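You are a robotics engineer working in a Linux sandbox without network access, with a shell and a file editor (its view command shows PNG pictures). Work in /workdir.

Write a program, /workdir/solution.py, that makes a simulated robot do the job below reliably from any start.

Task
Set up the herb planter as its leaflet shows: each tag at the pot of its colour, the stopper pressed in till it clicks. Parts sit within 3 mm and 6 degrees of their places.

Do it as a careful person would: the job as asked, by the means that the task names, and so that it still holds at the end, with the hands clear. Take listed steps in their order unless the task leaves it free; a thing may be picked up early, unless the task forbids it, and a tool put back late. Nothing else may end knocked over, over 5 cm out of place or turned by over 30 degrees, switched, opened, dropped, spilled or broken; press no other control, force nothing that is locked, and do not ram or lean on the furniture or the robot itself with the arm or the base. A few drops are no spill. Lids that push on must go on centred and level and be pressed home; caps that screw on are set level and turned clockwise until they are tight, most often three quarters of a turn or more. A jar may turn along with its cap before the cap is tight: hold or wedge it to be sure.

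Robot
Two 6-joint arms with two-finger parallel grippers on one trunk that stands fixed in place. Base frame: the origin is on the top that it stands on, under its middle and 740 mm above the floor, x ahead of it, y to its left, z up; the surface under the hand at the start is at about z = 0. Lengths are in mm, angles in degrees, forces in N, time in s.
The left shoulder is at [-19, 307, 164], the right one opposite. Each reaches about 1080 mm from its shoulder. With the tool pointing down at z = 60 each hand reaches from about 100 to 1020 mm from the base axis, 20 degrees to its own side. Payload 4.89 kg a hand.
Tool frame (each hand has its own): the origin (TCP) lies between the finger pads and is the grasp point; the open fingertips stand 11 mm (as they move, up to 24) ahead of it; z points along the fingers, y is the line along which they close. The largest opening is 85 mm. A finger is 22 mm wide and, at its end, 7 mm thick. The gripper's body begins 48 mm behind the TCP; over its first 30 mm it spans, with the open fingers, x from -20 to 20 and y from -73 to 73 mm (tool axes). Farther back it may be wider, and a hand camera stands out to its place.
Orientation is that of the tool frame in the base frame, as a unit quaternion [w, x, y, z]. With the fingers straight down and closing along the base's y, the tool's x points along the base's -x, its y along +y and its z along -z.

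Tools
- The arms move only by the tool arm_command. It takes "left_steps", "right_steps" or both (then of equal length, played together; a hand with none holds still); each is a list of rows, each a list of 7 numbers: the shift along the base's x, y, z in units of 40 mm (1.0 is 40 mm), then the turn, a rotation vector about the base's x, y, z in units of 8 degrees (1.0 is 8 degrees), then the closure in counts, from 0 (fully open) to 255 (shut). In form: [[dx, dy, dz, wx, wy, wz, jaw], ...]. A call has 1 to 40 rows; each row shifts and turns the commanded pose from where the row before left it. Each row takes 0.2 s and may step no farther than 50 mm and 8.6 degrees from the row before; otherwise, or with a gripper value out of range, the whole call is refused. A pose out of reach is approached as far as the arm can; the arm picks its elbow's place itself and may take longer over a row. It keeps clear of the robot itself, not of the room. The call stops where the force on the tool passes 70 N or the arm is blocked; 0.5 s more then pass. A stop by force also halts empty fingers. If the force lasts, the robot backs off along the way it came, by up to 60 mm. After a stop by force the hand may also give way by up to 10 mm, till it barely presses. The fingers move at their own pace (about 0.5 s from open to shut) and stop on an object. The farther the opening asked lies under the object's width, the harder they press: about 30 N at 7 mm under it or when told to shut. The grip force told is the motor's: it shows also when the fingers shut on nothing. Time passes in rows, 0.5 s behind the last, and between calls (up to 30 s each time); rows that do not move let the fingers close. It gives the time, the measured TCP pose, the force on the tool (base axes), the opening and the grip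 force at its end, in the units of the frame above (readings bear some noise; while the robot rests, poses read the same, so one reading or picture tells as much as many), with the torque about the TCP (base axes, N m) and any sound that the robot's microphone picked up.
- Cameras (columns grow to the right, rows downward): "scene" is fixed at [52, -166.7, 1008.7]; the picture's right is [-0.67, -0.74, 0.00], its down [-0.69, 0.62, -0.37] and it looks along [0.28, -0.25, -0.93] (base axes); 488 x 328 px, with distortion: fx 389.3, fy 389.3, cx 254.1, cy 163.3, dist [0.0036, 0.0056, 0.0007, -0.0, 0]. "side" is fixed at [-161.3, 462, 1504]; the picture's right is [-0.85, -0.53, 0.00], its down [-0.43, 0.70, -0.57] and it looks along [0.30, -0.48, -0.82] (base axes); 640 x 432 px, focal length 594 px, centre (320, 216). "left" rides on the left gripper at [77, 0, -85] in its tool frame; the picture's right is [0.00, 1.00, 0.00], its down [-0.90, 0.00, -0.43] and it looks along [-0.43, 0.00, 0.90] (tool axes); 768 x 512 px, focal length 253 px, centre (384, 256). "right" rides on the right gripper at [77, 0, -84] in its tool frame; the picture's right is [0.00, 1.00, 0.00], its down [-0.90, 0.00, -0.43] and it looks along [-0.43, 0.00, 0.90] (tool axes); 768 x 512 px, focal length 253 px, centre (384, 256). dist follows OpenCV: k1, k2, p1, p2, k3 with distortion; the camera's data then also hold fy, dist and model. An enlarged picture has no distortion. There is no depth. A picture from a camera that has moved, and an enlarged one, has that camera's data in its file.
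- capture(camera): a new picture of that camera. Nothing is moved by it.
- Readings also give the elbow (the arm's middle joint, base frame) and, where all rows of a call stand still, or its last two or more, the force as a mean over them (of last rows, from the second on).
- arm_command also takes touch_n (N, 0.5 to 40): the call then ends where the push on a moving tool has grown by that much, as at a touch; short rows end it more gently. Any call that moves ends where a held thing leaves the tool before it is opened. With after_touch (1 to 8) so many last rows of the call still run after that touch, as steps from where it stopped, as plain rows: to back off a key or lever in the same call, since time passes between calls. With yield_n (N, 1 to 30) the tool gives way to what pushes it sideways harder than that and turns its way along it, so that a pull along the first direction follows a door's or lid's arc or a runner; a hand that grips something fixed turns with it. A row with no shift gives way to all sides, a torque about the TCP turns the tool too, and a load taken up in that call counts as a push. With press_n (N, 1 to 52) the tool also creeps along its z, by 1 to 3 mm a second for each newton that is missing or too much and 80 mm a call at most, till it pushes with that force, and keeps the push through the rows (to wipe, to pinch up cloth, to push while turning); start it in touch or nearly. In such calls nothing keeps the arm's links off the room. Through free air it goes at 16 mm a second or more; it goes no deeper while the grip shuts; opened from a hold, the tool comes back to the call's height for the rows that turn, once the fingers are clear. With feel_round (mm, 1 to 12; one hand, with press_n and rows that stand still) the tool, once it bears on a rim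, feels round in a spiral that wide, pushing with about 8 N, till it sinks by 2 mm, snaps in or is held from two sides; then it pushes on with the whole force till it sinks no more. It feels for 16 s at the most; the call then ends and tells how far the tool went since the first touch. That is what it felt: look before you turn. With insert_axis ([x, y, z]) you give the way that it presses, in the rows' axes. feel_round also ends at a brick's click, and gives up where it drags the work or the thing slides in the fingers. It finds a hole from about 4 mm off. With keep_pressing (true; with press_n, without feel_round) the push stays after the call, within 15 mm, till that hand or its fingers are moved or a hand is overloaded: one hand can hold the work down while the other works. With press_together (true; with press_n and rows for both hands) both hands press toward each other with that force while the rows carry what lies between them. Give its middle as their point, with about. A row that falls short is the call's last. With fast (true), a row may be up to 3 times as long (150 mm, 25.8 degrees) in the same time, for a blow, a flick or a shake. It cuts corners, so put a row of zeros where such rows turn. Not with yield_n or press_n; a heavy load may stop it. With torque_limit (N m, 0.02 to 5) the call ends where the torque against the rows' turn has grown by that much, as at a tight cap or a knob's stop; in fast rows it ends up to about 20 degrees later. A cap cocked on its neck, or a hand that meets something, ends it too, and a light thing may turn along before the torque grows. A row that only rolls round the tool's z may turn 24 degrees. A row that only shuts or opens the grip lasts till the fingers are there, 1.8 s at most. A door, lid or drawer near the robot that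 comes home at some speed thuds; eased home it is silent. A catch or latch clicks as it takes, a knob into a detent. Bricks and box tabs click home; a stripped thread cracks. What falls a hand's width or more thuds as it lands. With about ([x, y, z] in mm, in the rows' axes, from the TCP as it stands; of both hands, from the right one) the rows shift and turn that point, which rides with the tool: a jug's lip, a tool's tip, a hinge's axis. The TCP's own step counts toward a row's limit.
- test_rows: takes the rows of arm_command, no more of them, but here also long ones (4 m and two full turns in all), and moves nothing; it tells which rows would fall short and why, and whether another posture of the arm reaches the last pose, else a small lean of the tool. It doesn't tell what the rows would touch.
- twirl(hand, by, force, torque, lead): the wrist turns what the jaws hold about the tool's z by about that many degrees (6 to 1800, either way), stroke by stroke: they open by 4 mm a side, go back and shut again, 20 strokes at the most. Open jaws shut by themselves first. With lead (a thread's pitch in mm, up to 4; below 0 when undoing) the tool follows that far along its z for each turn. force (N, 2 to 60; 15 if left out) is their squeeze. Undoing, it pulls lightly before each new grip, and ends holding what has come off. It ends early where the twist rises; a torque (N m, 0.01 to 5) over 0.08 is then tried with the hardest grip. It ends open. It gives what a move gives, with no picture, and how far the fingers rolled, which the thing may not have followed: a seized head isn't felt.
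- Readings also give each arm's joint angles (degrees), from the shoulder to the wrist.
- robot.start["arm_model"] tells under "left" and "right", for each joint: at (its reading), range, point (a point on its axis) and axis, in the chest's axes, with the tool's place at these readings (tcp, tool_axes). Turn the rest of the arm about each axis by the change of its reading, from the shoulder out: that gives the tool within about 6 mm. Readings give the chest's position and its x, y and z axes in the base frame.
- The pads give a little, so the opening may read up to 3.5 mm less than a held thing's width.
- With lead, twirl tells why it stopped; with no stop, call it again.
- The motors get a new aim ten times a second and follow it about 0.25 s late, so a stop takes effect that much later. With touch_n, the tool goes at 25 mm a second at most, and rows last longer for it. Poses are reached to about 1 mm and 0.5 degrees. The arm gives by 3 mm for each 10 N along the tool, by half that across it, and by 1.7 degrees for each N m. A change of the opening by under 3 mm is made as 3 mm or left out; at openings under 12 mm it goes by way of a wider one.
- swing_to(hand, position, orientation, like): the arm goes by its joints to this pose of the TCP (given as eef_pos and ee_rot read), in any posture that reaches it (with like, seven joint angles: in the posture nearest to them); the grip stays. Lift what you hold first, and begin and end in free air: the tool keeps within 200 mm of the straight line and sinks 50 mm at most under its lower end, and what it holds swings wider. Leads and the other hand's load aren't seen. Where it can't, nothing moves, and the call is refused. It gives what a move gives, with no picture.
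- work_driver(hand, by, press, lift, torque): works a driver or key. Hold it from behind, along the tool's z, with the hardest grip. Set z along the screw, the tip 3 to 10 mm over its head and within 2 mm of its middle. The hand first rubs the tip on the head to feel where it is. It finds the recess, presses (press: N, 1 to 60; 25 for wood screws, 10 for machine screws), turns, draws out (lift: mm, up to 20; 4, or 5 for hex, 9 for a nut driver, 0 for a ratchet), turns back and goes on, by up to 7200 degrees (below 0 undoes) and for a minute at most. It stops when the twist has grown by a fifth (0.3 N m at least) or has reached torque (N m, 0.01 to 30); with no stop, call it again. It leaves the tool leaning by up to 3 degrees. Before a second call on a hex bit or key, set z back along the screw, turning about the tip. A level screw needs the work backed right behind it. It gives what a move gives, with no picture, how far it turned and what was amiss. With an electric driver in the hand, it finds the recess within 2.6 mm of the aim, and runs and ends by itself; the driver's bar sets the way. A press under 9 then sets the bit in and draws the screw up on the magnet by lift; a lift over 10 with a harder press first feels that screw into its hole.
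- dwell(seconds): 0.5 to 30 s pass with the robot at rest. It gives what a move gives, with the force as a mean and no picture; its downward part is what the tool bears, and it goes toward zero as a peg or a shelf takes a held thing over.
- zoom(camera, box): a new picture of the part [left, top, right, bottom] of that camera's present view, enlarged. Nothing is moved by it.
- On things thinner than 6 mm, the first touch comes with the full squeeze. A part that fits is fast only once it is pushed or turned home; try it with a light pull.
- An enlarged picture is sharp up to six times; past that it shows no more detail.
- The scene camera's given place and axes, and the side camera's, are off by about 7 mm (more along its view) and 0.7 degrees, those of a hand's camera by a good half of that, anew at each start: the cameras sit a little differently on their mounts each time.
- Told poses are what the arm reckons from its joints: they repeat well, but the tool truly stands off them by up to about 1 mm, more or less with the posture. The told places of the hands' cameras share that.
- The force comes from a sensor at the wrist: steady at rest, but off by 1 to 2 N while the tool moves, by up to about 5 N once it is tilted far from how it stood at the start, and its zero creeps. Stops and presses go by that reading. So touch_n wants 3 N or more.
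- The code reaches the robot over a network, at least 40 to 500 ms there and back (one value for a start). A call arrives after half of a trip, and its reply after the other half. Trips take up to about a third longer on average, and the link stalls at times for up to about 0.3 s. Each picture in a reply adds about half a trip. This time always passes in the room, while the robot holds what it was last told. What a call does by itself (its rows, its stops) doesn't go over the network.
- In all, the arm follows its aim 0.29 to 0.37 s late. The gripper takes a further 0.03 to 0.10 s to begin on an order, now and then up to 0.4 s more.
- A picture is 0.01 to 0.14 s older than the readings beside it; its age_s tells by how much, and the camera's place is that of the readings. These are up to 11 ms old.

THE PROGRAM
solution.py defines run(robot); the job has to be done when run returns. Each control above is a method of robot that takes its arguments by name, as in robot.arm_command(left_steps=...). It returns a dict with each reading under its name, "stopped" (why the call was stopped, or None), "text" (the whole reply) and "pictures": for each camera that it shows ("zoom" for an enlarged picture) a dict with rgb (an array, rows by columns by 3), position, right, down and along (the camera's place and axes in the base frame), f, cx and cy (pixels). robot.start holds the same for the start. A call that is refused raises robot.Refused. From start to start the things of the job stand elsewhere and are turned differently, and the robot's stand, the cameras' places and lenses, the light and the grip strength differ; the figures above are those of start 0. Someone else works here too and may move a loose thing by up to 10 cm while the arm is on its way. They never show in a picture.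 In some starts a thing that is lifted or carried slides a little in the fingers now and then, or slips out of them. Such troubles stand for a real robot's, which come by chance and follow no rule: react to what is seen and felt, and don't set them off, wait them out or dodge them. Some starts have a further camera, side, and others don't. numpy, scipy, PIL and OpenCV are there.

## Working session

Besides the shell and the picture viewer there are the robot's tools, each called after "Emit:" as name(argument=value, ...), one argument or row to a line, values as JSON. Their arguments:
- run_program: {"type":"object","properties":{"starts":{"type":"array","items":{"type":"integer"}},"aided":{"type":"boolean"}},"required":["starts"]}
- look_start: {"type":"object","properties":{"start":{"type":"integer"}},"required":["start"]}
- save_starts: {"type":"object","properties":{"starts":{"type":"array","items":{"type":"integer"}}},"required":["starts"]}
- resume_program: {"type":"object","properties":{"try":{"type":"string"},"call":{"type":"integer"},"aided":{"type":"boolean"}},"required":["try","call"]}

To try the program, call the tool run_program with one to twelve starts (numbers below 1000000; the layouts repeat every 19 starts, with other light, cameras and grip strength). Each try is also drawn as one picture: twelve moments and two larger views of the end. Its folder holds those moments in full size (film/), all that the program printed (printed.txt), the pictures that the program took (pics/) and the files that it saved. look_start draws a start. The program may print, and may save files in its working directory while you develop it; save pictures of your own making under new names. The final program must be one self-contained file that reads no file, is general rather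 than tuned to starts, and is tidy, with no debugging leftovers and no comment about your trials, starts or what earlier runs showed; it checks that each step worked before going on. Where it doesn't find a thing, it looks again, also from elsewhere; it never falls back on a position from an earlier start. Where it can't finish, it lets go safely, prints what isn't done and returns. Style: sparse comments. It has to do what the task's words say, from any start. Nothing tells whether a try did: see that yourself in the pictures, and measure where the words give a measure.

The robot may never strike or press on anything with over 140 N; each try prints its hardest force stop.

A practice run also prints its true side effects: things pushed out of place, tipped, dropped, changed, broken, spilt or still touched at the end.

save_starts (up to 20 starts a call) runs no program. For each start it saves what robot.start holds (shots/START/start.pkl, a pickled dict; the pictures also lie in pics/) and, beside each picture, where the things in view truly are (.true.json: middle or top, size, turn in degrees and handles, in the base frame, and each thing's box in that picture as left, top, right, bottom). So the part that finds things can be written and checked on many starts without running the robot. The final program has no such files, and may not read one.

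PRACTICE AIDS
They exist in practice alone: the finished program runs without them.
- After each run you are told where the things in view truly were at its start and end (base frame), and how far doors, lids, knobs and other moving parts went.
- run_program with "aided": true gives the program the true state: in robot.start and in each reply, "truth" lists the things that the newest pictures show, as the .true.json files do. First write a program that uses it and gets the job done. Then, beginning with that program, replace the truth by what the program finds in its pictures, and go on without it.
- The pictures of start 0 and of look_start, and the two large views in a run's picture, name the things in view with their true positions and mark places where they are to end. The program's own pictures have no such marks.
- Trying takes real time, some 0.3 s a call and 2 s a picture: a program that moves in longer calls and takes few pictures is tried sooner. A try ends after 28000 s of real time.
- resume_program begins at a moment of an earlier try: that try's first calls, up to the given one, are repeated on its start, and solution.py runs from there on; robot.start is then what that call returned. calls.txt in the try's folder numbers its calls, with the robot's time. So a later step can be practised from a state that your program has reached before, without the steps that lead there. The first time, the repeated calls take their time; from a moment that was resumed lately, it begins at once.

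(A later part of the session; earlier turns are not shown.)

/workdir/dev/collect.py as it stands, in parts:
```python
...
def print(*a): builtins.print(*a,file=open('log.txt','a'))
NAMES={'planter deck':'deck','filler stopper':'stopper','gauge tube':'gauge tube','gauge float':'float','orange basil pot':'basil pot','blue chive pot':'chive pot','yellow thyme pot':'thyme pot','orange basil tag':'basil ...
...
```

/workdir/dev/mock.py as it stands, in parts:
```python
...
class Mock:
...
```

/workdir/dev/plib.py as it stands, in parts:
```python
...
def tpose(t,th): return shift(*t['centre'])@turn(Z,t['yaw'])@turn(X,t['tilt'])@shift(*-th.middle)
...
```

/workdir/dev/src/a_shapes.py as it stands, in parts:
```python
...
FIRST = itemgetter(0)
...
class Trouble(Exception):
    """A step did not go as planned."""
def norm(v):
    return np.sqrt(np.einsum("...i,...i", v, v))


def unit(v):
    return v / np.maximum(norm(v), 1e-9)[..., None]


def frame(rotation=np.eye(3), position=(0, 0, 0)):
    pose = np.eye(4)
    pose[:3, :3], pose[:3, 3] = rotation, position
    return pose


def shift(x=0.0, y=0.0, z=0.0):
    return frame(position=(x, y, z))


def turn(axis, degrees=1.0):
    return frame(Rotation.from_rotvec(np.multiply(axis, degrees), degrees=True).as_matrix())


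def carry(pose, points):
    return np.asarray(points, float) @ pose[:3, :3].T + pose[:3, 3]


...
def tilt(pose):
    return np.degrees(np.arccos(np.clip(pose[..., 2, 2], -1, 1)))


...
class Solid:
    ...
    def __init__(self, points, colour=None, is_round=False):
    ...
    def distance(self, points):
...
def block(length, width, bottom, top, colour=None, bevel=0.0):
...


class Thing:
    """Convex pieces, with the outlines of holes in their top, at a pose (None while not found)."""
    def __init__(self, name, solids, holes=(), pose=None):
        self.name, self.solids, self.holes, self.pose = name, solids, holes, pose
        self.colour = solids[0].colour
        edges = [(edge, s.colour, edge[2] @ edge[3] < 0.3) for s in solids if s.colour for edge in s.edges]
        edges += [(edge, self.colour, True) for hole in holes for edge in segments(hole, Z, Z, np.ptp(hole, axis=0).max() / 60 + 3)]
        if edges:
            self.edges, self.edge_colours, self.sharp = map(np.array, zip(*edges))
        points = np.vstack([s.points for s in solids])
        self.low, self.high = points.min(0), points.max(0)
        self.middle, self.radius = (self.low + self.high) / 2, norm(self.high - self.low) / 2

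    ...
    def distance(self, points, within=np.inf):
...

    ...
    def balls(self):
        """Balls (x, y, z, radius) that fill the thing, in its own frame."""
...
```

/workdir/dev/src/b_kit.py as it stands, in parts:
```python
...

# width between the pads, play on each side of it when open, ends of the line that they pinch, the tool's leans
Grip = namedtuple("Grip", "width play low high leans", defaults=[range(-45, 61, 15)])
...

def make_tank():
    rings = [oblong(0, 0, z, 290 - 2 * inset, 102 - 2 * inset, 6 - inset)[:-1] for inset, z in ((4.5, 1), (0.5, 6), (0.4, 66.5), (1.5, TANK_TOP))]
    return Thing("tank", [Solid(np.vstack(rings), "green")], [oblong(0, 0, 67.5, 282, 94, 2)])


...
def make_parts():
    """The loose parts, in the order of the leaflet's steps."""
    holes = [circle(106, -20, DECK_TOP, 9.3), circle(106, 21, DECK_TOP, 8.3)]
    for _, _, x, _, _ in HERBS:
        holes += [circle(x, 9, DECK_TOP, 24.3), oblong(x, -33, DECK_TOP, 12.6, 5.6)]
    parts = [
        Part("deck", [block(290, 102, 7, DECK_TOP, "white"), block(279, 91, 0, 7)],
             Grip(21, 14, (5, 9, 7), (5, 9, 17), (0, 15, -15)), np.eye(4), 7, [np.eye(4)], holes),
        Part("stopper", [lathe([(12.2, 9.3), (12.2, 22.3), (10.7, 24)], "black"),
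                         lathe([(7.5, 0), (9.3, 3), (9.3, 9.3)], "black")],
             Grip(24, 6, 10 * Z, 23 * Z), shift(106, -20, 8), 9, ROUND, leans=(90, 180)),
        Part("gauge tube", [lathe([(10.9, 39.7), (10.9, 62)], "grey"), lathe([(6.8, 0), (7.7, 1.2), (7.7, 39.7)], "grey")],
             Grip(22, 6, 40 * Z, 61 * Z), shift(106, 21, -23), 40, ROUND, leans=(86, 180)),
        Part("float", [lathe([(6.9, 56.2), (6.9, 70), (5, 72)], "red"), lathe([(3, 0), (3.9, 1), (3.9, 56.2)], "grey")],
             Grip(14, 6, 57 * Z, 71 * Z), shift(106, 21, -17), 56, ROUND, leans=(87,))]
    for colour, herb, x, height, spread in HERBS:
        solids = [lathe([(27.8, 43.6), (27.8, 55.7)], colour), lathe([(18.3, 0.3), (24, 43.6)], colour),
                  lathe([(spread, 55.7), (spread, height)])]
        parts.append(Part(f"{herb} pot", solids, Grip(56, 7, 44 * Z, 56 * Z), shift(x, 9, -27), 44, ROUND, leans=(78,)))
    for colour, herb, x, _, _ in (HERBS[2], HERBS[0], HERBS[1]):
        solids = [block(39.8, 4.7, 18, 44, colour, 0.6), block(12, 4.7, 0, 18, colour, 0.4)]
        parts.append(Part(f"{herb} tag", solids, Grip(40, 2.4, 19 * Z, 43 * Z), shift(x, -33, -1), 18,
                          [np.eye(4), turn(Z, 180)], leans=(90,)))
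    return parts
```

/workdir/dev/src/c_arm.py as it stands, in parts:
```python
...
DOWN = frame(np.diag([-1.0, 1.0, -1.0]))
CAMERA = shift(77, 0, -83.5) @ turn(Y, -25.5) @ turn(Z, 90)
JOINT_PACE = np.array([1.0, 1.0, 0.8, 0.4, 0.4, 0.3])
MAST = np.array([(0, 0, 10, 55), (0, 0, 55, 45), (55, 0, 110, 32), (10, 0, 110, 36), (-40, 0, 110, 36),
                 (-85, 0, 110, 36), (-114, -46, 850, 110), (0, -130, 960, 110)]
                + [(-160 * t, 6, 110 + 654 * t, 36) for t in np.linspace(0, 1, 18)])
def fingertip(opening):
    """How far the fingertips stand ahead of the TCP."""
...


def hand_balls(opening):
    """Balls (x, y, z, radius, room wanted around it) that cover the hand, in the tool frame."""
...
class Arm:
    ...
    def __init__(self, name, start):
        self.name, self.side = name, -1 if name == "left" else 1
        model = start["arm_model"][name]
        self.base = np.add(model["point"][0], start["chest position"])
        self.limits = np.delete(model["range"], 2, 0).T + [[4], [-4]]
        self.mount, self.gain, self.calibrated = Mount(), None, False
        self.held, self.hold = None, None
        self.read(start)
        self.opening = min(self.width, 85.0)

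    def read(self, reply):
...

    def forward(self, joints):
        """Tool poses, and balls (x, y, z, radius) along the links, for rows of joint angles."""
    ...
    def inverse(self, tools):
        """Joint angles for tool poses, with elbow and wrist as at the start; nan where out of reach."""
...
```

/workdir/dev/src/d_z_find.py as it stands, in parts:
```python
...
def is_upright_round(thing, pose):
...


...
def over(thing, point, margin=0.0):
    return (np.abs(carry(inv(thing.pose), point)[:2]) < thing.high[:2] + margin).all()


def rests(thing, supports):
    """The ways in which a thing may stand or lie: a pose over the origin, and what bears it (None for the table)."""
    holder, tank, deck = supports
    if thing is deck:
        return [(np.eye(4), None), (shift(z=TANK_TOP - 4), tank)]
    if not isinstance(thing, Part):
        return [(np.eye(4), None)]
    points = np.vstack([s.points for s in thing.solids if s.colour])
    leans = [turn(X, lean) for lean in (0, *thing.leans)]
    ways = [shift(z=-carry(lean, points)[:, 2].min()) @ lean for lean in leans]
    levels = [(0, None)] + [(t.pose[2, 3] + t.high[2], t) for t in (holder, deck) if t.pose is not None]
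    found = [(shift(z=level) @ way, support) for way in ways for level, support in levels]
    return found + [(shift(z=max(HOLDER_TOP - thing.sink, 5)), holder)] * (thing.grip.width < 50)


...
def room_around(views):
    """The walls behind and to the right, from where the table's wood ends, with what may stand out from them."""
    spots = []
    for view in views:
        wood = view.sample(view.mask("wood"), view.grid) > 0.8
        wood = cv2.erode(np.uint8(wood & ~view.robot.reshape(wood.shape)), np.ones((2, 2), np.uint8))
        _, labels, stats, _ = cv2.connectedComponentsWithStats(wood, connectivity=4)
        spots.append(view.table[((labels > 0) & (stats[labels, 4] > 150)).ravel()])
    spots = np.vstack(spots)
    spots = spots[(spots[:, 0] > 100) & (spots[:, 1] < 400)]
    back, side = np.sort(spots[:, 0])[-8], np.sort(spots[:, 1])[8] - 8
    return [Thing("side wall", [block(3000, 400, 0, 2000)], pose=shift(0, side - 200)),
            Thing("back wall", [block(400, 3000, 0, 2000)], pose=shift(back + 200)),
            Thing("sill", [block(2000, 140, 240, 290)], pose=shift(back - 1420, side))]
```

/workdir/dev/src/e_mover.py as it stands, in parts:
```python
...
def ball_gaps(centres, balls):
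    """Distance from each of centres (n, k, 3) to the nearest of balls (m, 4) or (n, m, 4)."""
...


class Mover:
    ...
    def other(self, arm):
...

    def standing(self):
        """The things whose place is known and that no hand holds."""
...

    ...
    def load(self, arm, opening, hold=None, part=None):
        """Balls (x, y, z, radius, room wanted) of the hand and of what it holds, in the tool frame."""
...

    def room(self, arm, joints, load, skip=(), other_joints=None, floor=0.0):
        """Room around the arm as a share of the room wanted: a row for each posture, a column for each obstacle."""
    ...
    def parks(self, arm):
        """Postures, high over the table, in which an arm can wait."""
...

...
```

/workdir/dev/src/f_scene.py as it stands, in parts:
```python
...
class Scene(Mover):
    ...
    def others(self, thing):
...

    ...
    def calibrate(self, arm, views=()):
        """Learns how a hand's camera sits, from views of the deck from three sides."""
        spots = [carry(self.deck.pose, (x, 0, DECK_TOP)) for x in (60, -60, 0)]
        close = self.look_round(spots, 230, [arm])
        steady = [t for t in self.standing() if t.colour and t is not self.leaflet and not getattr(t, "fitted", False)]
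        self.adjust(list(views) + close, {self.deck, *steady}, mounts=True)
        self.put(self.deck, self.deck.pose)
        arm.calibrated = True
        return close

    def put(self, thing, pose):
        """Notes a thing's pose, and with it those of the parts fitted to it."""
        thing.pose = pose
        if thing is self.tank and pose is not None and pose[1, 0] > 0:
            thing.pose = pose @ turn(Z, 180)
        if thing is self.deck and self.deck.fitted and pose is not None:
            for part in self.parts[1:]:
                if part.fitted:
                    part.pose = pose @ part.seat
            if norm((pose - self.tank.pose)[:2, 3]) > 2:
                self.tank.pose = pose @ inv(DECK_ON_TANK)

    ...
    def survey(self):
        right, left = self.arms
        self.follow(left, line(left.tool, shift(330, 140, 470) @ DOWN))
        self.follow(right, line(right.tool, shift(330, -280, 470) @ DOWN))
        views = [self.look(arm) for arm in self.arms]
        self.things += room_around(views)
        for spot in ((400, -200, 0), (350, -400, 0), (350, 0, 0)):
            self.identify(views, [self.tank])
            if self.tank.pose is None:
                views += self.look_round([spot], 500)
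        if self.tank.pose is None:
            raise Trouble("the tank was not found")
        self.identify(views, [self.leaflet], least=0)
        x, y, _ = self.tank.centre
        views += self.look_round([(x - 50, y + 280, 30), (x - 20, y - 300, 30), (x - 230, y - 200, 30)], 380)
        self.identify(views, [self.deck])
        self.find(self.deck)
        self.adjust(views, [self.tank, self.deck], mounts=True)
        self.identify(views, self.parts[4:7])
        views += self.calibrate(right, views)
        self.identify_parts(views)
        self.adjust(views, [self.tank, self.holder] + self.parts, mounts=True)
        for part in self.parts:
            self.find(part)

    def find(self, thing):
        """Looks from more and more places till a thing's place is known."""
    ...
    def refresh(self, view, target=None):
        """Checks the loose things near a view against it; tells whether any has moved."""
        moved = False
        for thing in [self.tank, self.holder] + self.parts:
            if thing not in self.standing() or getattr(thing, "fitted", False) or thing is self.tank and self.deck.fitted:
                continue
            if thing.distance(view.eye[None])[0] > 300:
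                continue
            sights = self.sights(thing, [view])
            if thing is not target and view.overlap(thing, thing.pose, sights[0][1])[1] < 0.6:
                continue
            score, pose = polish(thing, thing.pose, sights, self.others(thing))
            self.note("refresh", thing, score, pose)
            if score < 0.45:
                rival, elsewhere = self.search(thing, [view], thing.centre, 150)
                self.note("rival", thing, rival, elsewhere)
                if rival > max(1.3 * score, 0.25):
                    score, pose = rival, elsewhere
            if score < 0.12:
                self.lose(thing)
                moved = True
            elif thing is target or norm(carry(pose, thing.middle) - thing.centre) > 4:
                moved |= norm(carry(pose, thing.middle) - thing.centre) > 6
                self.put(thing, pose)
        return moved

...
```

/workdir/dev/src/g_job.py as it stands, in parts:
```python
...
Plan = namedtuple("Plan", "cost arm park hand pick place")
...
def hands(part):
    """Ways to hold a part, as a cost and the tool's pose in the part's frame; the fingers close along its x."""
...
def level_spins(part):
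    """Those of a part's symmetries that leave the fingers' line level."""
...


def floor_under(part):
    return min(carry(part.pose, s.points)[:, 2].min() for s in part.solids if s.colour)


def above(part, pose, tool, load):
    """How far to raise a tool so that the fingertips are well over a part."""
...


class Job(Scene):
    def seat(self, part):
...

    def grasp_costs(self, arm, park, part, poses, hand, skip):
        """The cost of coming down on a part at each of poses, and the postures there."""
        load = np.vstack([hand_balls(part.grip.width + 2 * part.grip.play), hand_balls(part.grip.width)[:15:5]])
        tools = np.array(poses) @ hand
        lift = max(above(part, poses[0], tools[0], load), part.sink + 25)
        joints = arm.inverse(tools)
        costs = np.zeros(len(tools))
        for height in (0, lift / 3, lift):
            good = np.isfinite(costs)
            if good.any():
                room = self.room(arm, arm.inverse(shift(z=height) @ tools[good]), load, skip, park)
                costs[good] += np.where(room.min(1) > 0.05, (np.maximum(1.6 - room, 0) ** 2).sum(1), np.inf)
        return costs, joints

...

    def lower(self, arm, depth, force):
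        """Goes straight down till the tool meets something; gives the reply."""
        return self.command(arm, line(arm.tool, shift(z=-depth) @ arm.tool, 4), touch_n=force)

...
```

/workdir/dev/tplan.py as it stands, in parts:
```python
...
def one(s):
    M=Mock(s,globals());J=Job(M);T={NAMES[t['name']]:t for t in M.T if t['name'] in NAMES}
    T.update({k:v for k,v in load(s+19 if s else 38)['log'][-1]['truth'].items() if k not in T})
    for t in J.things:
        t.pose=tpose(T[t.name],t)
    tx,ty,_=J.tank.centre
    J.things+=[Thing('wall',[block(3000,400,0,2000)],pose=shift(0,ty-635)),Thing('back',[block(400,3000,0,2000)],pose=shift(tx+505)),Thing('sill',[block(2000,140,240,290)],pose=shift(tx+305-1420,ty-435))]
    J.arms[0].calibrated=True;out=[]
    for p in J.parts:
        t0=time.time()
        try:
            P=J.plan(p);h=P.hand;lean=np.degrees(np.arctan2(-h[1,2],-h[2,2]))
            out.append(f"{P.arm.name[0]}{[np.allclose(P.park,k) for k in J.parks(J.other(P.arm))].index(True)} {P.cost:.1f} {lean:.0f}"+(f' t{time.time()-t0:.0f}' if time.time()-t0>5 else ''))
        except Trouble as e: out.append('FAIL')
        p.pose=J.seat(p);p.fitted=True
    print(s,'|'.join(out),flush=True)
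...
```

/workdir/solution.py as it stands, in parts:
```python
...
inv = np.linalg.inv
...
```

```bash
cd /workdir; cat > dev/tdiag.py <<'E'
exec(open('/workdir/dev/tplan.py').read().split('def one')[0])
def scene(s,upto):
    M=Mock(s,globals());J=Job(M);T={NAMES[t['name']]:t for t in M.T if t['name'] in NAMES}
    T.update({k:v for k,v in load(s+19 if s else 38)['log'][-1]['truth'].items() if k not in T})
    for t in J.things: t.pose=tpose(T[t.name],t)
    tx,ty,_=J.tank.centre
    J.things+=[Thing('wall',[block(3000,400,0,2000)],pose=shift(0,ty-635)),Thing('back',[block(400,3000,0,2000)],pose=shift(tx+505)),Thing('sill',[block(2000,140,240,290)],pose=shift(tx+305-1420,ty-435))]
    for p in J.parts[:upto]: p.pose=J.seat(p);p.fitted=True
    return J,T
def diag(s,k):
    J,T=scene(s,k);p=J.parts[k];print('==',s,p.name,p.centre,'yaw',T[p.name]['yaw'],'tilt',T[p.name]['tilt'],'rel tank',p.centre-J.tank.centre,'in holder',carry(inv(J.holder.pose),p.centre))
    ld=hand_balls(p.grip.width+2*p.grip.play);res=[]
    names=[t.name for t in J.standing() if t is not p]+['other','own','low']
    for arm in J.arms:
        for c,h in hands(p):
            o=[]
            for poses in ([p.pose@x for x in level_spins(p)],[J.seat(p)@x for x in p.symmetry]):
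                tools=np.array(poses)@h;r=J.room(arm,arm.inverse(tools),ld,[p],J.parks(J.other(arm))[0]);i=r.min(1).argmax()
                o.append((r[i].min(),names[r[i].argmin()] if r[i].min()>-8 else 'IK'))
            res.append((min(o[0][0],o[1][0]),arm.name,round(np.degrees(np.arctan2(-h[1,2],-h[2,2]))),[(round(float(a),2),b) for a,b in o]))
    for r in sorted(res,key=FIRST)[::-1][:3]: print('   ',r[1:])
if __name__=='__main__':
    for a in sys.argv[1:]: diag(*map(int,a.split(':')))
E
python dev/tdiag.py 1:1 7:1 17:1 18:1 2:1 2:8 2:9 3:9 6:8 6:9 8:8 8:9 14:8 14:9 18:7 12:9
```

```text
== 1 stopper [ 457. -527.   12.] yaw 79.0 tilt 0 rel tank [  74. -317.  -22.] in holder [58.1 72.8 11.5]
    ('right', -30, [(0.05, 'holder'), (1.67, 'deck')])
    ('right', 30, [(-0.12, 'holder'), (1.2, 'deck')])
    ('right', 15, [(-0.16, 'holder'), (2.06, 'deck')])
== 7 stopper [ 504. -602.   12.] yaw 80.0 tilt 90 rel tank [  71. -342.  -22.] in holder [40.9 86.4 11.5]
    ('right', 60, [(-3.21, 'wall'), (1.08, 'deck')])
    ('right', -60, [(-3.21, 'wall'), (1.08, 'deck')])
    ('right', 60, [(-3.23, 'wall'), (1.41, 'deck')])
== 17 stopper [ 439. -445.   12.] yaw -77.0 tilt 90 rel tank [  56. -335.  -22.] in holder [58.5 85.  11.5]
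    ('left', 60, [(-9.0, 'IK'), (1.41, 'deck')])
    ('left', 60, [(-9.0, 'IK'), (1.08, 'deck')])
    ('left', 50, [(-9.0, 'IK'), (1.48, 'deck')])
== 18 stopper [ 350. -626.   13.] yaw 2.0 tilt 90 rel tank [ -83. -366.  -21.] in holder [109.    6.9  12.5]
    ('right', 60, [(-8.93, 'IK'), (1.08, 'deck')])
    ('right', 60, [(-9.0, 'IK'), (1.41, 'deck')])
    ('left', 60, [(-9.0, 'IK'), (1.41, 'deck')])
== 2 stopper [ 396. -474.   12.] yaw -126.0 tilt 0 rel tank [ -37. -314.  -22.] in holder [41.  74.4 11.5]
    ('left', -30, [(0.84, 'float'), (1.67, 'deck')])
    ('left', 30, [(0.57, 'float'), (1.34, 'deck')])
    ('left', -30, [(0.57, 'float'), (1.34, 'deck')])
== 2 basil tag [ 297. -419.   27.] yaw -98.0 tilt 0 rel tank [-136. -259.   -7.] in holder [  0.4 -31.3  26.5]
    ('right', 0, [(-0.02, 'chive tag'), (1.61, 'chive pot')])
    ('left', 0, [(-0.02, 'chive tag'), (1.61, 'chive pot')])
    ('left', 15, [(-0.05, 'chive tag'), (2.96, 'basil pot')])
== 2 chive tag [ 289. -473.   27.] yaw -98.0 tilt 0 rel tank [-144. -313.   -7.] in holder [ 54.9 -31.7  26.5]
    ('left', -15, [(-0.01, 'other'), (1.58, 'deck')])
    ('left', 15, [(-0.04, 'other'), (2.55, 'deck')])
    ('left', -15, [(-0.04, 'other'), (2.55, 'deck')])
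== 3 chive tag [ 306. -477.   27.] yaw -93.0 tilt 0 rel tank [-127. -317.   -7.] in holder [ 55.8 -32.1  26.5]
    ('right', 15, [(-1.22, 'sill'), (2.88, 'thyme tag')])
    ('right', 30, [(-1.23, 'sill'), (3.05, 'thyme tag')])
    ('left', -30, [(-1.28, 'other'), (1.27, 'deck')])
== 6 basil tag [ 297. -415.   27.] yaw -98.0 tilt 0 rel tank [-136. -255.   -7.] in holder [  0.5 -32.2  26.5]
    ('right', -45, [(0.02, 'sill'), (3.8, 'deck')])
    ('right', 45, [(-0.05, 'sill'), (4.27, 'deck')])
    ('right', 0, [(-0.05, 'chive tag'), (1.61, 'chive pot')])
== 6 chive tag [ 290. -469.   27.] yaw -98.0 tilt 0 rel tank [-143. -309.   -7.] in holder [ 54.9 -31.7  26.5]
    ('left', -15, [(0.03, 'other'), (1.58, 'deck')])
    ('left', 15, [(0.01, 'other'), (2.55, 'deck')])
    ('left', -15, [(0.01, 'other'), (2.55, 'deck')])
== 8 basil tag [ 311. -459.   27.] yaw -87.0 tilt 0 rel tank [-122. -299.   -7.] in holder [  0.3 -32.1  26.5]
    ('left', 15, [(0.07, 'chive tag'), (2.96, 'basil pot')])
    ('left', 15, [(0.07, 'chive tag'), (2.55, 'deck')])
    ('left', -15, [(0.07, 'chive tag'), (2.55, 'deck')])
== 8 chive tag [ 314. -514.   27.] yaw -87.0 tilt 0 rel tank [-119. -354.   -7.] in holder [ 55.4 -31.9  26.5]
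    ('right', 15, [(-1.38, 'sill'), (2.88, 'thyme tag')])
    ('right', 15, [(-1.56, 'sill'), (2.55, 'deck')])
    ('right', -15, [(-1.56, 'sill'), (2.55, 'deck')])
== 14 basil tag [ 327. -483.   27.] yaw -101.0 tilt 0 rel tank [ -56. -273.   -7.] in holder [  0.2 -32.6  26.5]
    ('right', 0, [(-0.18, 'chive tag'), (1.61, 'chive pot')])
    ('right', 30, [(-0.21, 'chive tag'), (3.62, 'deck')])
    ('right', 0, [(-0.22, 'chive tag'), (1.56, 'chive pot')])
== 14 chive tag [ 317. -536.   27.] yaw -101.0 tilt 0 rel tank [ -66. -326.   -7.] in holder [ 54.2 -32.3  26.5]
    ('right', 0, [(-0.62, 'sill'), (2.17, 'basil pot')])
    ('right', 0, [(-0.69, 'sill'), (1.95, 'basil pot')])
    ('right', 30, [(-1.03, 'sill'), (3.05, 'thyme tag')])
== 18 thyme tag [ 289. -469.   27.] yaw -82.0 tilt 0 rel tank [-144. -209.   -7.] in holder [-54.9 -31.7  26.5]
    ('right', 0, [(-0.02, 'basil tag'), (1.61, 'chive pot')])
    ('right', 30, [(-0.05, 'basil tag'), (2.55, 'own')])
    ('right', 15, [(-0.05, 'basil tag'), (2.55, 'deck')])
== 12 chive tag [ 299. -479.   27.] yaw -94.0 tilt 0 rel tank [-134. -319.   -7.] in holder [ 54.4 -32.3  26.5]
    ('right', 15, [(-1.22, 'sill'), (2.88, 'basil tag')])
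    ('right', 0, [(-1.23, 'sill'), (2.17, 'basil pot')])
    ('right', 30, [(-1.23, 'sill'), (3.05, 'thyme tag')])
```

```bash
cd /workdir; cat > /tmp/t.py <<'E'
__name__='x'
exec(open('/workdir/dev/tdiag.py').read())
for s,k in ((3,9),(8,9),(14,9),(2,9),(10,9),(5,9),(17,9)):
    J,T=scene(s,k);p=J.parts[k];R,Lf=J.arms;ld=hand_balls(44)
    H=hands(p);tools=np.array([p.pose@x@h for c,h in H for x in p.symmetry]);q=Lf.inverse(tools)
    print(s,p.centre,'reach',np.isfinite(q[:,0]).sum(),len(q))
    for park in J.parks(R)+[np.array(a,float) for a in ([10,-20,45,25,90,0],[-10,-35,60,25,90,0],[-20,-30,50,20,90,0],[-10,-45,65,20,90,0],[0,-50,70,20,90,0])]:
        r=J.room(Lf,q,ld,[p],park);i=r.min(1).argmax();names=[t.name for t in J.standing() if t is not p]+['other','own','low']
        A=Lf.balls(q[i],44);B=np.vstack([R.balls(park),MAST]);g=norm(A[4:,None,:3]-B[:,:3])-A[4:,None,3]-B[:,3];a,b=np.unravel_index(g.argmin(),g.shape)
        own=J.room(R,park,hand_balls(85),[],J.parks(Lf)[0])
        print('   ',park,round(r[i].min(),2),names[r[i].argmin()],'gap',round(g.min()),a+4,b,A[a+4],B[b],'self',round(own.min(),1),own.argmin()-own.shape[1],R.forward(park)[0][0,:3,3])
E
python /tmp/t.py | cut -c1-200 | awk 'NR<=27 || /reach/'
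```

```text
3 [ 306. -477.   27.] reach 10 32
    [ 10. -20.  70.  50.  90.   0.] -1.28 other gap -14 12 129 [ 30.3  -8.  300.7  57. ] [-37.6   6.  263.9  36. ] self 6.4 -1 [ 287.8 -244.   573.4]
    [ 45. -20.  70.  50.  90.   0.] -1.28 other gap -14 12 129 [ 30.3  -8.  300.7  57. ] [-37.6   6.  263.9  36. ] self 1.7 -3 [ 145.5 -145.2  573.4]
    [-30. -20.  70.  50.  90.   0.] -1.28 other gap -14 12 129 [ 30.3  -8.  300.7  57. ] [-37.6   6.  263.9  36. ] self 2.8 -6 [ 347.8 -431.6  573.4]
    [ 10. -20.  45.  25.  90.   0.] -1.28 other gap -14 12 129 [ 30.3  -8.  300.7  57. ] [-37.6   6.  263.9  36. ] self 0.9 -3 [ 155.2 -267.3  676.7]
    [-10. -35.  60.  25.  90.   0.] -1.28 other gap -14 12 129 [ 30.3  -8.  300.7  57. ] [-37.6   6.  263.9  36. ] self 1.0 -3 [ 104.8 -292.   625.5]
    [-20. -30.  50.  20.  90.   0.] -1.28 other gap -14 12 129 [ 30.3  -8.  300.7  57. ] [-37.6   6.  263.9  36. ] self -0.2 -3 [ 126.1 -301.7  658.5]
    [-10. -45.  65.  20.  90.   0.] -1.28 other gap -14 12 129 [ 30.3  -8.  300.7  57. ] [-37.6   6.  263.9  36. ] self 1.7 -3 [  17.8 -276.7  591. ]
    [  0. -50.  70.  20.  90.   0.] -1.28 other gap -14 12 129 [ 30.3  -8.  300.7  57. ] [-37.6   6.  263.9  36. ] self 3.5 -3 [ -31.5 -286.2  563.6]
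8 [ 314. -514.   27.] reach 0 32Traceback (most recent call last):
  File "/tmp/t.py", line 11, in <module>
    print('   ',park,round(r[i].min(),2),names[r[i].argmin()],'gap',round(g.min()),a+4,b,A[a+4],B[b],'self',round(own.min(),1),own.argmin()-own.shape[1],R.forward(park)[0][0,:3,3])
                                                                    ~~~~~^^^^^^^^^
ValueError: cannot convert float NaN to integer
```

```bash
cd /workdir; cat > /tmp/t.py <<'E'
__name__='x'
exec(open('/workdir/dev/tdiag.py').read())
for s in range(19):
    J,T=scene(s,9);p=J.parts[9];R,Lf=J.arms;ld=hand_balls(44);tx,ty,_=J.tank.centre
    sill=J.things[-1];sill.__init__('sill',[block(2000,130,248,284)],pose=shift(tx-133-1000,ty-440));wall=J.things[-3];wall.pose=shift(0,ty-640)
    res=[]
    for lean in range(-60,61,10):
        best=None
        for x in p.symmetry:
            tool=p.pose@x@shift(z=38)@turn(X,-lean)@STRADDLE@shift(z=-18)
            g=[]
            for h in (0,20,45):
                q=R.inverse(shift(z=h)@tool)[0]
                if np.isnan(q[0]): g.append((-99,'ik',0));continue
                B=R.balls(q,44)[4:]
                for t in (sill,wall,J.leaflet,J.tank):
                    d=t.distance(B[:,:3])-B[:,3];g.append((d.min(),t.name,d.argmin()+4))
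            g=min(g)
            res.append((round(g[0]),round(float(np.degrees(np.arcsin(-tool[0,2])))),'cam%+d'%np.sign(tool[0,0]),g[1],int(g[2])))
    res.sort(reverse=True);print(s,(p.centre-J.tank.centre)[:2],'ty',ty,res[:2],[r for r in res if abs(r[1])<3][:1])
E
python /tmp/t.py | cut -c1-200; python - <<'E'
import pickle
print(pickle.load(open('/workdir/shots/0/start.pkl','rb'))['arm_model']['right']['range'])
E
```

```text
0 [-194. -306.] ty -360.0 [(34, 30, 'cam-1', 'sill', 112), (34, 30, 'cam+1', 'sill', 112)] [(25, 0, 'cam-1', 'sill', 26)]
1 [ -30. -330.] ty -210.0 [(10, 30, 'cam-1', 'wall', 21), (10, 30, 'cam+1', 'wall', 21)] [(-15, 0, 'cam-1', 'sill', 21)]
2 [-144. -313.] ty -160.0 [(0, 0, 'cam-1', 'sill', 21), (0, 0, 'cam+1', 'sill', 21)] [(0, 0, 'cam-1', 'sill', 21)]
3 [-127. -317.] ty -160.0 [(-9, 20, 'cam-1', 'sill', 21), (-9, 20, 'cam+1', 'sill', 21)] [(-11, 0, 'cam-1', 'sill', 21)]
4 [ -44. -316.] ty -210.0 [(17, -10, 'cam-1', 'sill', 21), (17, -10, 'cam+1', 'sill', 21)] [(-4, 0, 'cam-1', 'sill', 21)]
5 [-109. -315.] ty -160.0 [(1, -10, 'cam-1', 'sill', 21), (1, -10, 'cam+1', 'sill', 21)] [(-17, 0, 'cam-1', 'sill', 21)]
6 [-143. -309.] ty -160.0 [(1, 0, 'cam-1', 'sill', 21), (1, 0, 'cam+1', 'sill', 21)] [(1, 0, 'cam-1', 'sill', 21)]
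7 [ -48. -331.] ty -260.0 [(16, -20, 'cam-1', 'sill', 26), (16, -20, 'cam+1', 'sill', 26)] [(-12, 0, 'cam-1', 'sill', 21)]
8 [-119. -354.] ty -160.0 [(-12, 20, 'cam-1', 'sill', 21), (-12, 20, 'cam+1', 'sill', 21)] [(-23, 0, 'cam-1', 'sill', 21)]
9 [-111. -304.] ty -110.0 [(-6, 20, 'cam-1', 'sill', 21), (-6, 20, 'cam+1', 'sill', 21)] [(-18, 0, 'cam-1', 'sill', 21)]
10 [-117. -310.] ty -160.0 [(-7, 40, 'cam-1', 'wall', 21), (-7, 40, 'cam+1', 'wall', 21)] [(-13, 0, 'cam-1', 'sill', 21)]
11 [ -66. -347.] ty -110.0 [(14, 50, 'cam-1', 'leaflet', 114), (13, 43, 'cam-1', 'wall', 21)] [(-23, 0, 'cam-1', 'sill', 21)]
12 [-134. -319.] ty -160.0 [(-8, 0, 'cam-1', 'sill', 21), (-8, 0, 'cam+1', 'sill', 21)] [(-8, 0, 'cam-1', 'sill', 21)]
13 [ -88. -325.] ty -110.0 [(8, 55, 'cam-1', 'wall', 21), (8, 55, 'cam+1', 'wall', 21)] [(-23, 0, 'cam-1', 'sill', 21)]
14 [ -66. -326.] ty -210.0 [(19, -10, 'cam-1', 'sill', 26), (19, -10, 'cam+1', 'sill', 26)] [(2, 0, 'cam-1', 'sill', 21)]
15 [ -51. -314.] ty -110.0 [(-11, 10, 'cam-1', 'sill', 21), (-11, 10, 'cam+1', 'sill', 21)] [(-23, 0, 'cam-1', 'sill', 21)]
16 [ -73. -323.] ty -110.0 [(-11, 10, 'cam-1', 'sill', 21), (-11, 10, 'cam+1', 'sill', 21)] [(-23, 0, 'cam-1', 'sill', 21)]
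17 [ -61. -334.] ty -110.0 [(-13, 10, 'cam-1', 'wall', 21), (-13, 10, 'cam+1', 'wall', 21)] [(-23, 0, 'cam-1', 'sill', 21)]
18 [-128. -318.] ty -260.0 [(17, 59, 'cam-1', 'wall', 21), (17, 59, 'cam+1', 'wall', 21)] [(14, 0, 'cam-1', 'sill', 113)]
[[-170.0, 170.0], [-95.0, 112.0], [0.0, 0.0], [2.0, 164.0], [-66.0, 273.0], [-170.0, 170.0], [-175.0, 175.0]]
```

```bash
cd /workdir; python - <<'E'
p='/workdir/dev/src/b_kit.py';s=open(p).read()
a=s.index('# width between the pads');b=s.index('def make_tank')
s=s[:a]+'''# width between the pads, play beside each when open, turn of their line from the part's x, points that they pinch
Grip = namedtuple("Grip", "width play spin patch")


def spine(low, high, x=0, y=0):
    return np.array([(x, y, z + 0.5) for z in range(low, high)])


class Part(Thing):
    """A thing to be fitted: seat is its place on the deck, sink how far it goes in, leans how else it can rest."""

    def __init__(self, name, solids, grips, seat, sink, symmetry, holes=(), leans=()):
        super().__init__(name, solids, holes)
        self.grips, self.seat, self.sink, self.symmetry, self.leans = grips, seat, sink, symmetry, leans


'''+s[b:]
for a,b in [('Grip(21, 14, (5, 9, 7), (5, 9, 17), (0, 15, -15))','[Grip(21, 14, spin, spine(7, 17, 5, 9)) for spin in (0, 180)]'),
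('Grip(24, 6, 10 * Z, 23 * Z)','[Grip(24, 6, 0, spine(10, 23))]'),('Grip(22, 6, 40 * Z, 61 * Z)','[Grip(22, 6, 0, spine(40, 62))]'),('Grip(14, 6, 57 * Z, 71 * Z)','[Grip(14, 6, 0, spine(57, 71))]'),
('Grip(56, 7, 44 * Z, 56 * Z)','[Grip(56, 7, 0, spine(44, 56))]'),('Grip(40, 2.4, 19 * Z, 43 * Z)','grips'),
('''        parts.append(Part(f"{herb} tag"''','''        grips = [Grip(40, 2.4, 0, spine(19, 44)), Grip(5, 3.6, 90, np.vstack([spine(19, 44, x) for x in range(-18, 19, 4)]))]
        parts.append(Part(f"{herb} tag"''')]:
    assert a in s,a; s=s.replace(a,b)
open(p,'w').write(s)
p='/workdir/dev/src/a_shapes.py';s=open(p).read()
s=s.replace("self.colour = solids[0].colour\n","self.colour, self.fitted = solids[0].colour, False\n")
open(p,'w').write(s)
p='/workdir/dev/src/c_arm.py';s=open(p).read()
s=s.replace("self.held, self.hold = None, None","self.held, self.hold, self.grip = None, None, None")
open(p,'w').write(s)
p='/workdir/dev/src/f_scene.py';s=open(p).read()
s=s.replace('getattr(t, "fitted", False)','t.fitted').replace('getattr(thing, "fitted", False)','thing.fitted')
s=s.replace('''        self.things += room_around(views)
''','''        self.things += room_around(views)
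''').replace('''        for part in self.parts:
            self.find(part)

    def find''','''        self.things[-3:] = room_around(views)
        for part in self.parts:
            self.find(part)

    def find''')
open(p,'w').write(s)
p='/workdir/dev/src/d_z_find.py';s=open(p).read()
s=s.replace("(thing.grip.width < 50)","(thing.high[0] < 25)").replace('[block(2000, 140, 240, 290)], pose=shift(back - 1420, side)','[block(2000, 134, 245, 287)], pose=shift(back - 1433, side)').replace("[8] - 8","[8] - 4")
open(p,'w').write(s)
p='/workdir/dev/src/g_job.py';s=open(p).read()
a=s.index('Plan = ');b=s.index('def floor_under')
s=s[:a]+'''Plan = namedtuple("Plan", "cost arm park grip hand pick place")
STRADDLE = frame(np.array([Y, X, -Z]).T)


def spins_for(part, pose, way):
    """Those of a part's symmetries with which the tool comes from above and its fingers close level."""
    tools = pose @ np.array(part.symmetry) @ way
    return [spin for spin, tool in zip(part.symmetry, tools) if tool[2, 2] < -0.45 and abs(tool[2, 1]) < 0.14]


def hands(part, ends):
    """Ways to hold a part that suit both ends (pose, floor) of its move: cost, grip, tool in its frame, spins."""
    found = []
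    for grip, lean in product(part.grips, range(-180, 180, 15)):
        way = turn(Z, grip.spin) @ turn(X, -lean) @ STRADDLE
        spins = [spins_for(part, pose, way) for pose, _ in ends]
        if not all(spins) or len(part.symmetry) == 1 and abs(lean) > 15:
            continue
        tip, layers = fingertip(grip.width), len(np.unique(grip.patch[:, :2], axis=0))
        origins = grip.patch.mean(0) + carry(way, list(product(range(-20, 21), [0], np.arange(-14, 16) - tip)))
        x, _, z = np.moveaxis((grip.patch - origins[:, None]) @ way[:3, :3], 2, 0)
        pinched = (np.abs(x) < 9.5) & (z < tip - 0.5) & (z > tip - 34)
        touch = pinched.sum(1) / min(layers, 5)
        offset = (x * pinched).sum(1) / np.maximum(pinched.sum(1), 1)
        tips = origins[:, None] + carry(way, hand_balls(grip.width)[:15:5, :3])
        free = np.min([carry(pose @ spin[0], tips)[..., 2].min(1) - 3.7 - floor for (pose, floor), spin in zip(ends, spins)], 0)
        slant = np.mean([tilt(pose @ spin[0] @ way @ DOWN) for (pose, _), spin in zip(ends, spins)])
        view = np.degrees(np.arccos(unit(origins + (way @ CAMERA)[:3, 3] - grip.patch.mean(0))[:, 2]))
        cost = (0.15 * np.maximum(12 - touch, 0) + 0.03 * np.maximum(touch - 12, 0) + 0.5 * np.maximum(2.5 - free, 0)
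                + 0.06 * np.abs(offset) + slant / 60 + np.maximum(35 - view, 0) / 25)
        cost[(touch < 5) | (free < 0.8)] = np.inf
        kinds = (touch > 0, touch <= touch[cost.argmin()] - 3, offset > 4.5, offset < -4.5)
        for i in {np.where(kind, cost, np.inf).argmin() for kind in kinds if np.isfinite(cost[kind]).any()}:
            found.append((cost[i], grip, shift(*origins[i]) @ way, spins))
    return sorted(found, key=FIRST)


'''+s[b:]
a=s.index('    def grasp_costs');b=s.index('    def lower')
s=s[:a]+'''    def grasp_costs(self, arm, park, part, poses, grip, hand):
        """The cost of coming down on a part at each of poses, and the postures there."""
        load = np.vstack([hand_balls(grip.width + 2 * grip.play), hand_balls(grip.width)[:15:5]])
        tools = np.array(poses) @ hand
        lift = max(above(part, poses[0], tools[0], load), part.sink + 25)
        skip = [part] + [self.tank] * (part is self.deck and over(self.tank, carry(poses[0], part.middle)))
        give = [0.7 * (t in self.parts[7:] and part in self.parts[7:]) for t in self.standing() if t not in skip] + [0] * 3
        costs = np.zeros(len(tools))
        for height in (0, lift / 3, lift):
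            good = np.isfinite(costs)
            if good.any():
                room = self.room(arm, arm.inverse(shift(z=height) @ tools[good]), load, skip, park) + give
                costs[good] += np.where(room.min(1) > 0.1, (1 / np.clip(room, 0.1, 1.6) - 1 / 1.6).sum(1), np.inf)
        return costs, arm.inverse(tools)

    def plan(self, part, goal, floor, limit=np.inf):
        """The cheapest way to take a part and set it at a goal, where floor is the level of what bears it."""
        best = Plan(limit, *[None] * 6)
        ways = hands(part, [(part.pose, floor_under(part, part.pose)), (goal, floor)])
        for rank, arm in product(range(2), self.arms):
            park = self.parks(self.other(arm))[rank]
            for cost, grip, hand, (picks, places) in ways:
                cost += rank + 1.0 * (not arm.calibrated)
                if cost > best.cost - 0.3:
                    break
                take, start = self.grasp_costs(arm, park, part, [part.pose @ spin for spin in picks], grip, hand)
                if cost + take.min() < best.cost:
                    give, end = self.grasp_costs(arm, park, part, [goal @ spin for spin in places], grip, hand)
                    total = cost + take[:, None] + give + np.nan_to_num(norm((start[:, None] - end) * JOINT_PACE)) / 150
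                    i, j = np.unravel_index(total.argmin(), total.shape)
                    if total[i, j] < best.cost:
                        best = Plan(total[i, j], arm, park, grip, hand, picks[i], places[j])
        return best

    def plan_fitting(self, part, limit=np.inf):
        seat = self.seat(part)
        return self.plan(part, seat, seat[2, 3] + part.sink * (part is not self.deck), limit)

    def plan_staging(self, part, limit):
        """A pose on a free spot of the table from which a part can be fitted, and the way to get it there."""
        x, y, _ = self.tank.centre
        spots = np.array(list(product(np.arange(200, x - 90, 20), np.arange(y - 240, y + 240, 20), [20])))
        space = np.min([t.distance(spots) for t in self.others(part)] + [ball_gaps(spots[None], a.balls())[0] for a in self.arms], 0)
        spot = spots[np.argmax(np.minimum(space - part.radius, 100) - 0.05 * norm(spots - part.centre))]
        ways = [way for way, support in rests(part, self.supports) if support is None and tilt(way) < 120]
        here, best = part.pose, (Plan(limit, *[None] * 6), None)
        for way, spin in product(ways, (0, 180, 90, 270)):
            if spin and is_upright_round(part, way) or tilt(way) < 45 and part.solids[-1].low[2] == 0 and part.high[2] > 30:
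                continue
            part.pose = goal = shift(*spot[:2]) @ turn(Z, spin) @ way
            later = self.plan_fitting(part, min(best[0].cost, 8))
            part.pose = here
            if later.arm:
                first = self.plan(part, goal, 0, best[0].cost - later.cost)
                if first.arm:
                    best = first._replace(cost=first.cost + later.cost), goal
        return best

'''+s[b:]
s=s.replace('''def floor_under(part):
    return min(carry(part.pose,''','''def floor_under(part, pose):
    return min(carry(pose,''')
open(p,'w').write(s)
p='/workdir/dev/tplan.py';s=open(p).read()
s=s.replace('''P=J.plan(p);h=P.hand;''','''P=J.plan_fitting(p)
            if P.cost>8:
                Q,goal=J.plan_staging(p,min(P.cost,30))
                if Q.arm: out.append(f'({P.cost:.0f})STAGE');P=Q
            if not P.arm: raise Trouble()
            h=turn(Z,-P.grip.spin)@P.hand;''').replace('''{lean:.0f}"''','''{lean:.0f}{'F'*(P.grip.spin==90)}"''').replace("[block(2000,140,240,290)],pose=shift(tx+305-1420,ty-435)","[block(2000,134,245,287)],pose=shift(tx+305-1433,ty-438)").replace('ty-635','ty-638')
open(p,'w').write(s)
E
export OMP_NUM_THREADS=1; time python dev/tplan.py
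```

```text
multiprocessing.pool.RemoteTraceback: 
"""
Traceback (most recent call last):
  File "/workdir/dev/tplan.py", line 16, in one
    P=J.plan_fitting(p)
  File "src", line 1212, in plan_fitting
  File "src", line 1201, in plan
  File "src", line 1181, in grasp_costs
TypeError: can't multiply sequence by non-int of type 'numpy.bool'
"""

The above exception was the direct cause of the following exception:

Traceback (most recent call last):
  File "/workdir/dev/tplan.py", line 26, in <module>
    Pool(2).map(one,[int(a) for a in sys.argv[1:]] or range(19),1)
    ~~~~~~~~~~~^^^^^^^^^^^^^^^^^^^^^^^^^^^^^^^^^^^^^^^^^^^^^^^^^^^
TypeError: can't multiply sequence by non-int of type 'numpy.bool'

real	0m3.128s
user	0m4.986s
sys	0m0.395s
```

```bash
cd /workdir; sed -i 's/    return (np.abs(carry(inv(thing.pose), point)\[:2\]) < thing.high\[:2\] + margin).all()/    return all(np.abs(carry(inv(thing.pose), point)[:2]) < thing.high[:2] + margin)/' dev/src/d_z_find.py; export OMP_NUM_THREADS=1; time python dev/tplan.py; wc -l dev/src/*
```

```text
0 r0 1.1 -0|r0 2.0 45|r0 0.5 15|r0 0.7 -0|r0 1.2 -0|r0 1.2 -0|r0 1.4 -0|r0 1.1 -0|r0 1.3 -0|r0 0.7 -0
1 r0 1.2 -0|r0 3.1 30|r0 0.5 15|r0 1.1 -0|r0 1.2 -0|r0 1.2 -0|r0 1.3 -0|r0 0.7 -0|r0 1.8 30|r0 4.0 30F
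2 r0 1.3 -0|l0 7.5 30|r0 1.6 60|r0 1.2 15|r0 1.2 -0|r0 1.2 -0|r0 1.2 -0|r0 1.0 -0|l0 2.4 -0|r0 4.1 30F
3 r0 1.3 -0|l0 5.1 -45|r0 0.2 -0|r0 1.1 15|r0 1.3 -0|r0 1.2 -0|r0 1.3 -0|r0 1.3 -0|l0 2.2 -0|r0 4.0 30F
4 r0 1.2 -0|r0 3.5 -45|r0 0.2 -0|r0 0.9 -0|r0 1.2 -0|r0 1.3 -0|r0 1.3 -0|r0 1.3 -0|r0 1.5 -0|r0 2.0 15
5 r0 1.3 -0|l0 2.7 30|r0 0.3 -0|r0 1.0 15|r0 1.2 -0|r0 1.2 -0|r0 1.3 -0|r0 1.4 -0|r0 2.1 45|r0 4.0 30F
6 r0 1.2 -0|r0 2.9 45|r0 0.4 15|r0 1.1 15|r0 1.2 -0|r0 1.2 -0|r0 1.3 -0|r0 1.3 -0|l0 2.5 -0|r0 4.1 30F
8 r0 1.2 -0|r0 1.9 30|r0 0.8 30|r0 1.6 15|r0 1.1 -0|r0 1.3 -0|r0 1.2 -0|r0 1.7 45|r0 3.6 45F|l0 5.1 30F
9 r0 1.3 -0|l0 2.5 15|r0 1.0 45|r0 1.1 15|r0 1.3 -0|r0 1.2 -0|r0 2.2 30|l0 2.0 -0|l0 1.9 -0|l0 1.5 -0
10 r0 1.2 -0|r0 2.2 45|r0 0.6 15|r0 1.0 15|r0 1.1 -0|r0 1.2 -0|r0 1.3 -0|r0 1.1 -0|r0 1.8 45|r0 4.0 30F
11 r0 1.0 -0|l0 2.4 15|r0 0.8 30|r0 1.1 15|r0 1.2 -0|r0 1.2 -0|r0 1.3 -0|l0 1.8 -0|r0 1.9 45|l0 2.2 30
13 r0 1.1 -0|l0 2.7 30|r0 1.0 30|r0 1.1 15|r0 1.3 -0|r0 1.3 -0|r0 1.3 -0|r0 1.4 30|r0 1.9 45|l0 1.9 15
12 r0 1.2 -0|l0 4.3 -45|r0 0.1 -0|r0 1.2 15|r0 1.2 -0|r0 1.2 -0|r0 1.3 -0|r0 1.3 -0|l0 2.7 -0|r0 4.1 30F
14 r0 1.3 -0|r0 4.0 -45|r0 0.8 30|r0 1.0 15|r0 1.2 -0|r0 1.2 -0|r0 1.3 -0|r0 0.9 -0|r0 2.2 -0|r0 4.1 30F
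15 r0 1.1 -0|l0 2.5 15|r0 0.7 30|r0 1.0 15|r0 1.2 -0|r0 1.1 -0|r0 1.3 -0|l0 2.4 15|l0 2.2 -0|l0 1.5 -0
16 r0 1.1 -0|l0 2.6 15|r0 2.1 -60|r0 1.1 15|r0 1.3 -0|r0 1.3 -0|r0 1.3 -0|l0 2.5 -0|l0 2.2 -0|l0 1.5 -0
  171 dev/src/a_shapes.py
   65 dev/src/b_kit.py
  111 dev/src/c_arm.py
  224 dev/src/d_view.py
  126 dev/src/d_z_find.py
  219 dev/src/e_mover.py
  204 dev/src/f_scene.py
  240 dev/src/g_job.py
 1360 totalmultiprocessing.pool.RemoteTraceback: 
"""
Traceback (most recent call last):
  File "/workdir/dev/tplan.py", line 18, in one
    Q,goal=J.plan_staging(p,min(P.cost,30))
           ~~~~~~~~~~~~~~^^^^^^^^^^^^^^^^^^
  File "src", line 1220, in plan_staging
  File "src", line 604, in rests
TypeError: can't multiply sequence by non-int of type 'numpy.bool'
"""

The above exception was the direct cause of the following exception:

Traceback (most recent call last):
  File "/workdir/dev/tplan.py", line 26, in <module>
    Pool(2).map(one,[int(a) for a in sys.argv[1:]] or range(19),1)
    ~~~~~~~~~~~^^^^^^^^^^^^^^^^^^^^^^^^^^^^^^^^^^^^^^^^^^^^^^^^^^^
TypeError: can't multiply sequence by non-int of type 'numpy.bool'

real	0m42.125s
user	1m17.667s
sys	0m2.266s
```

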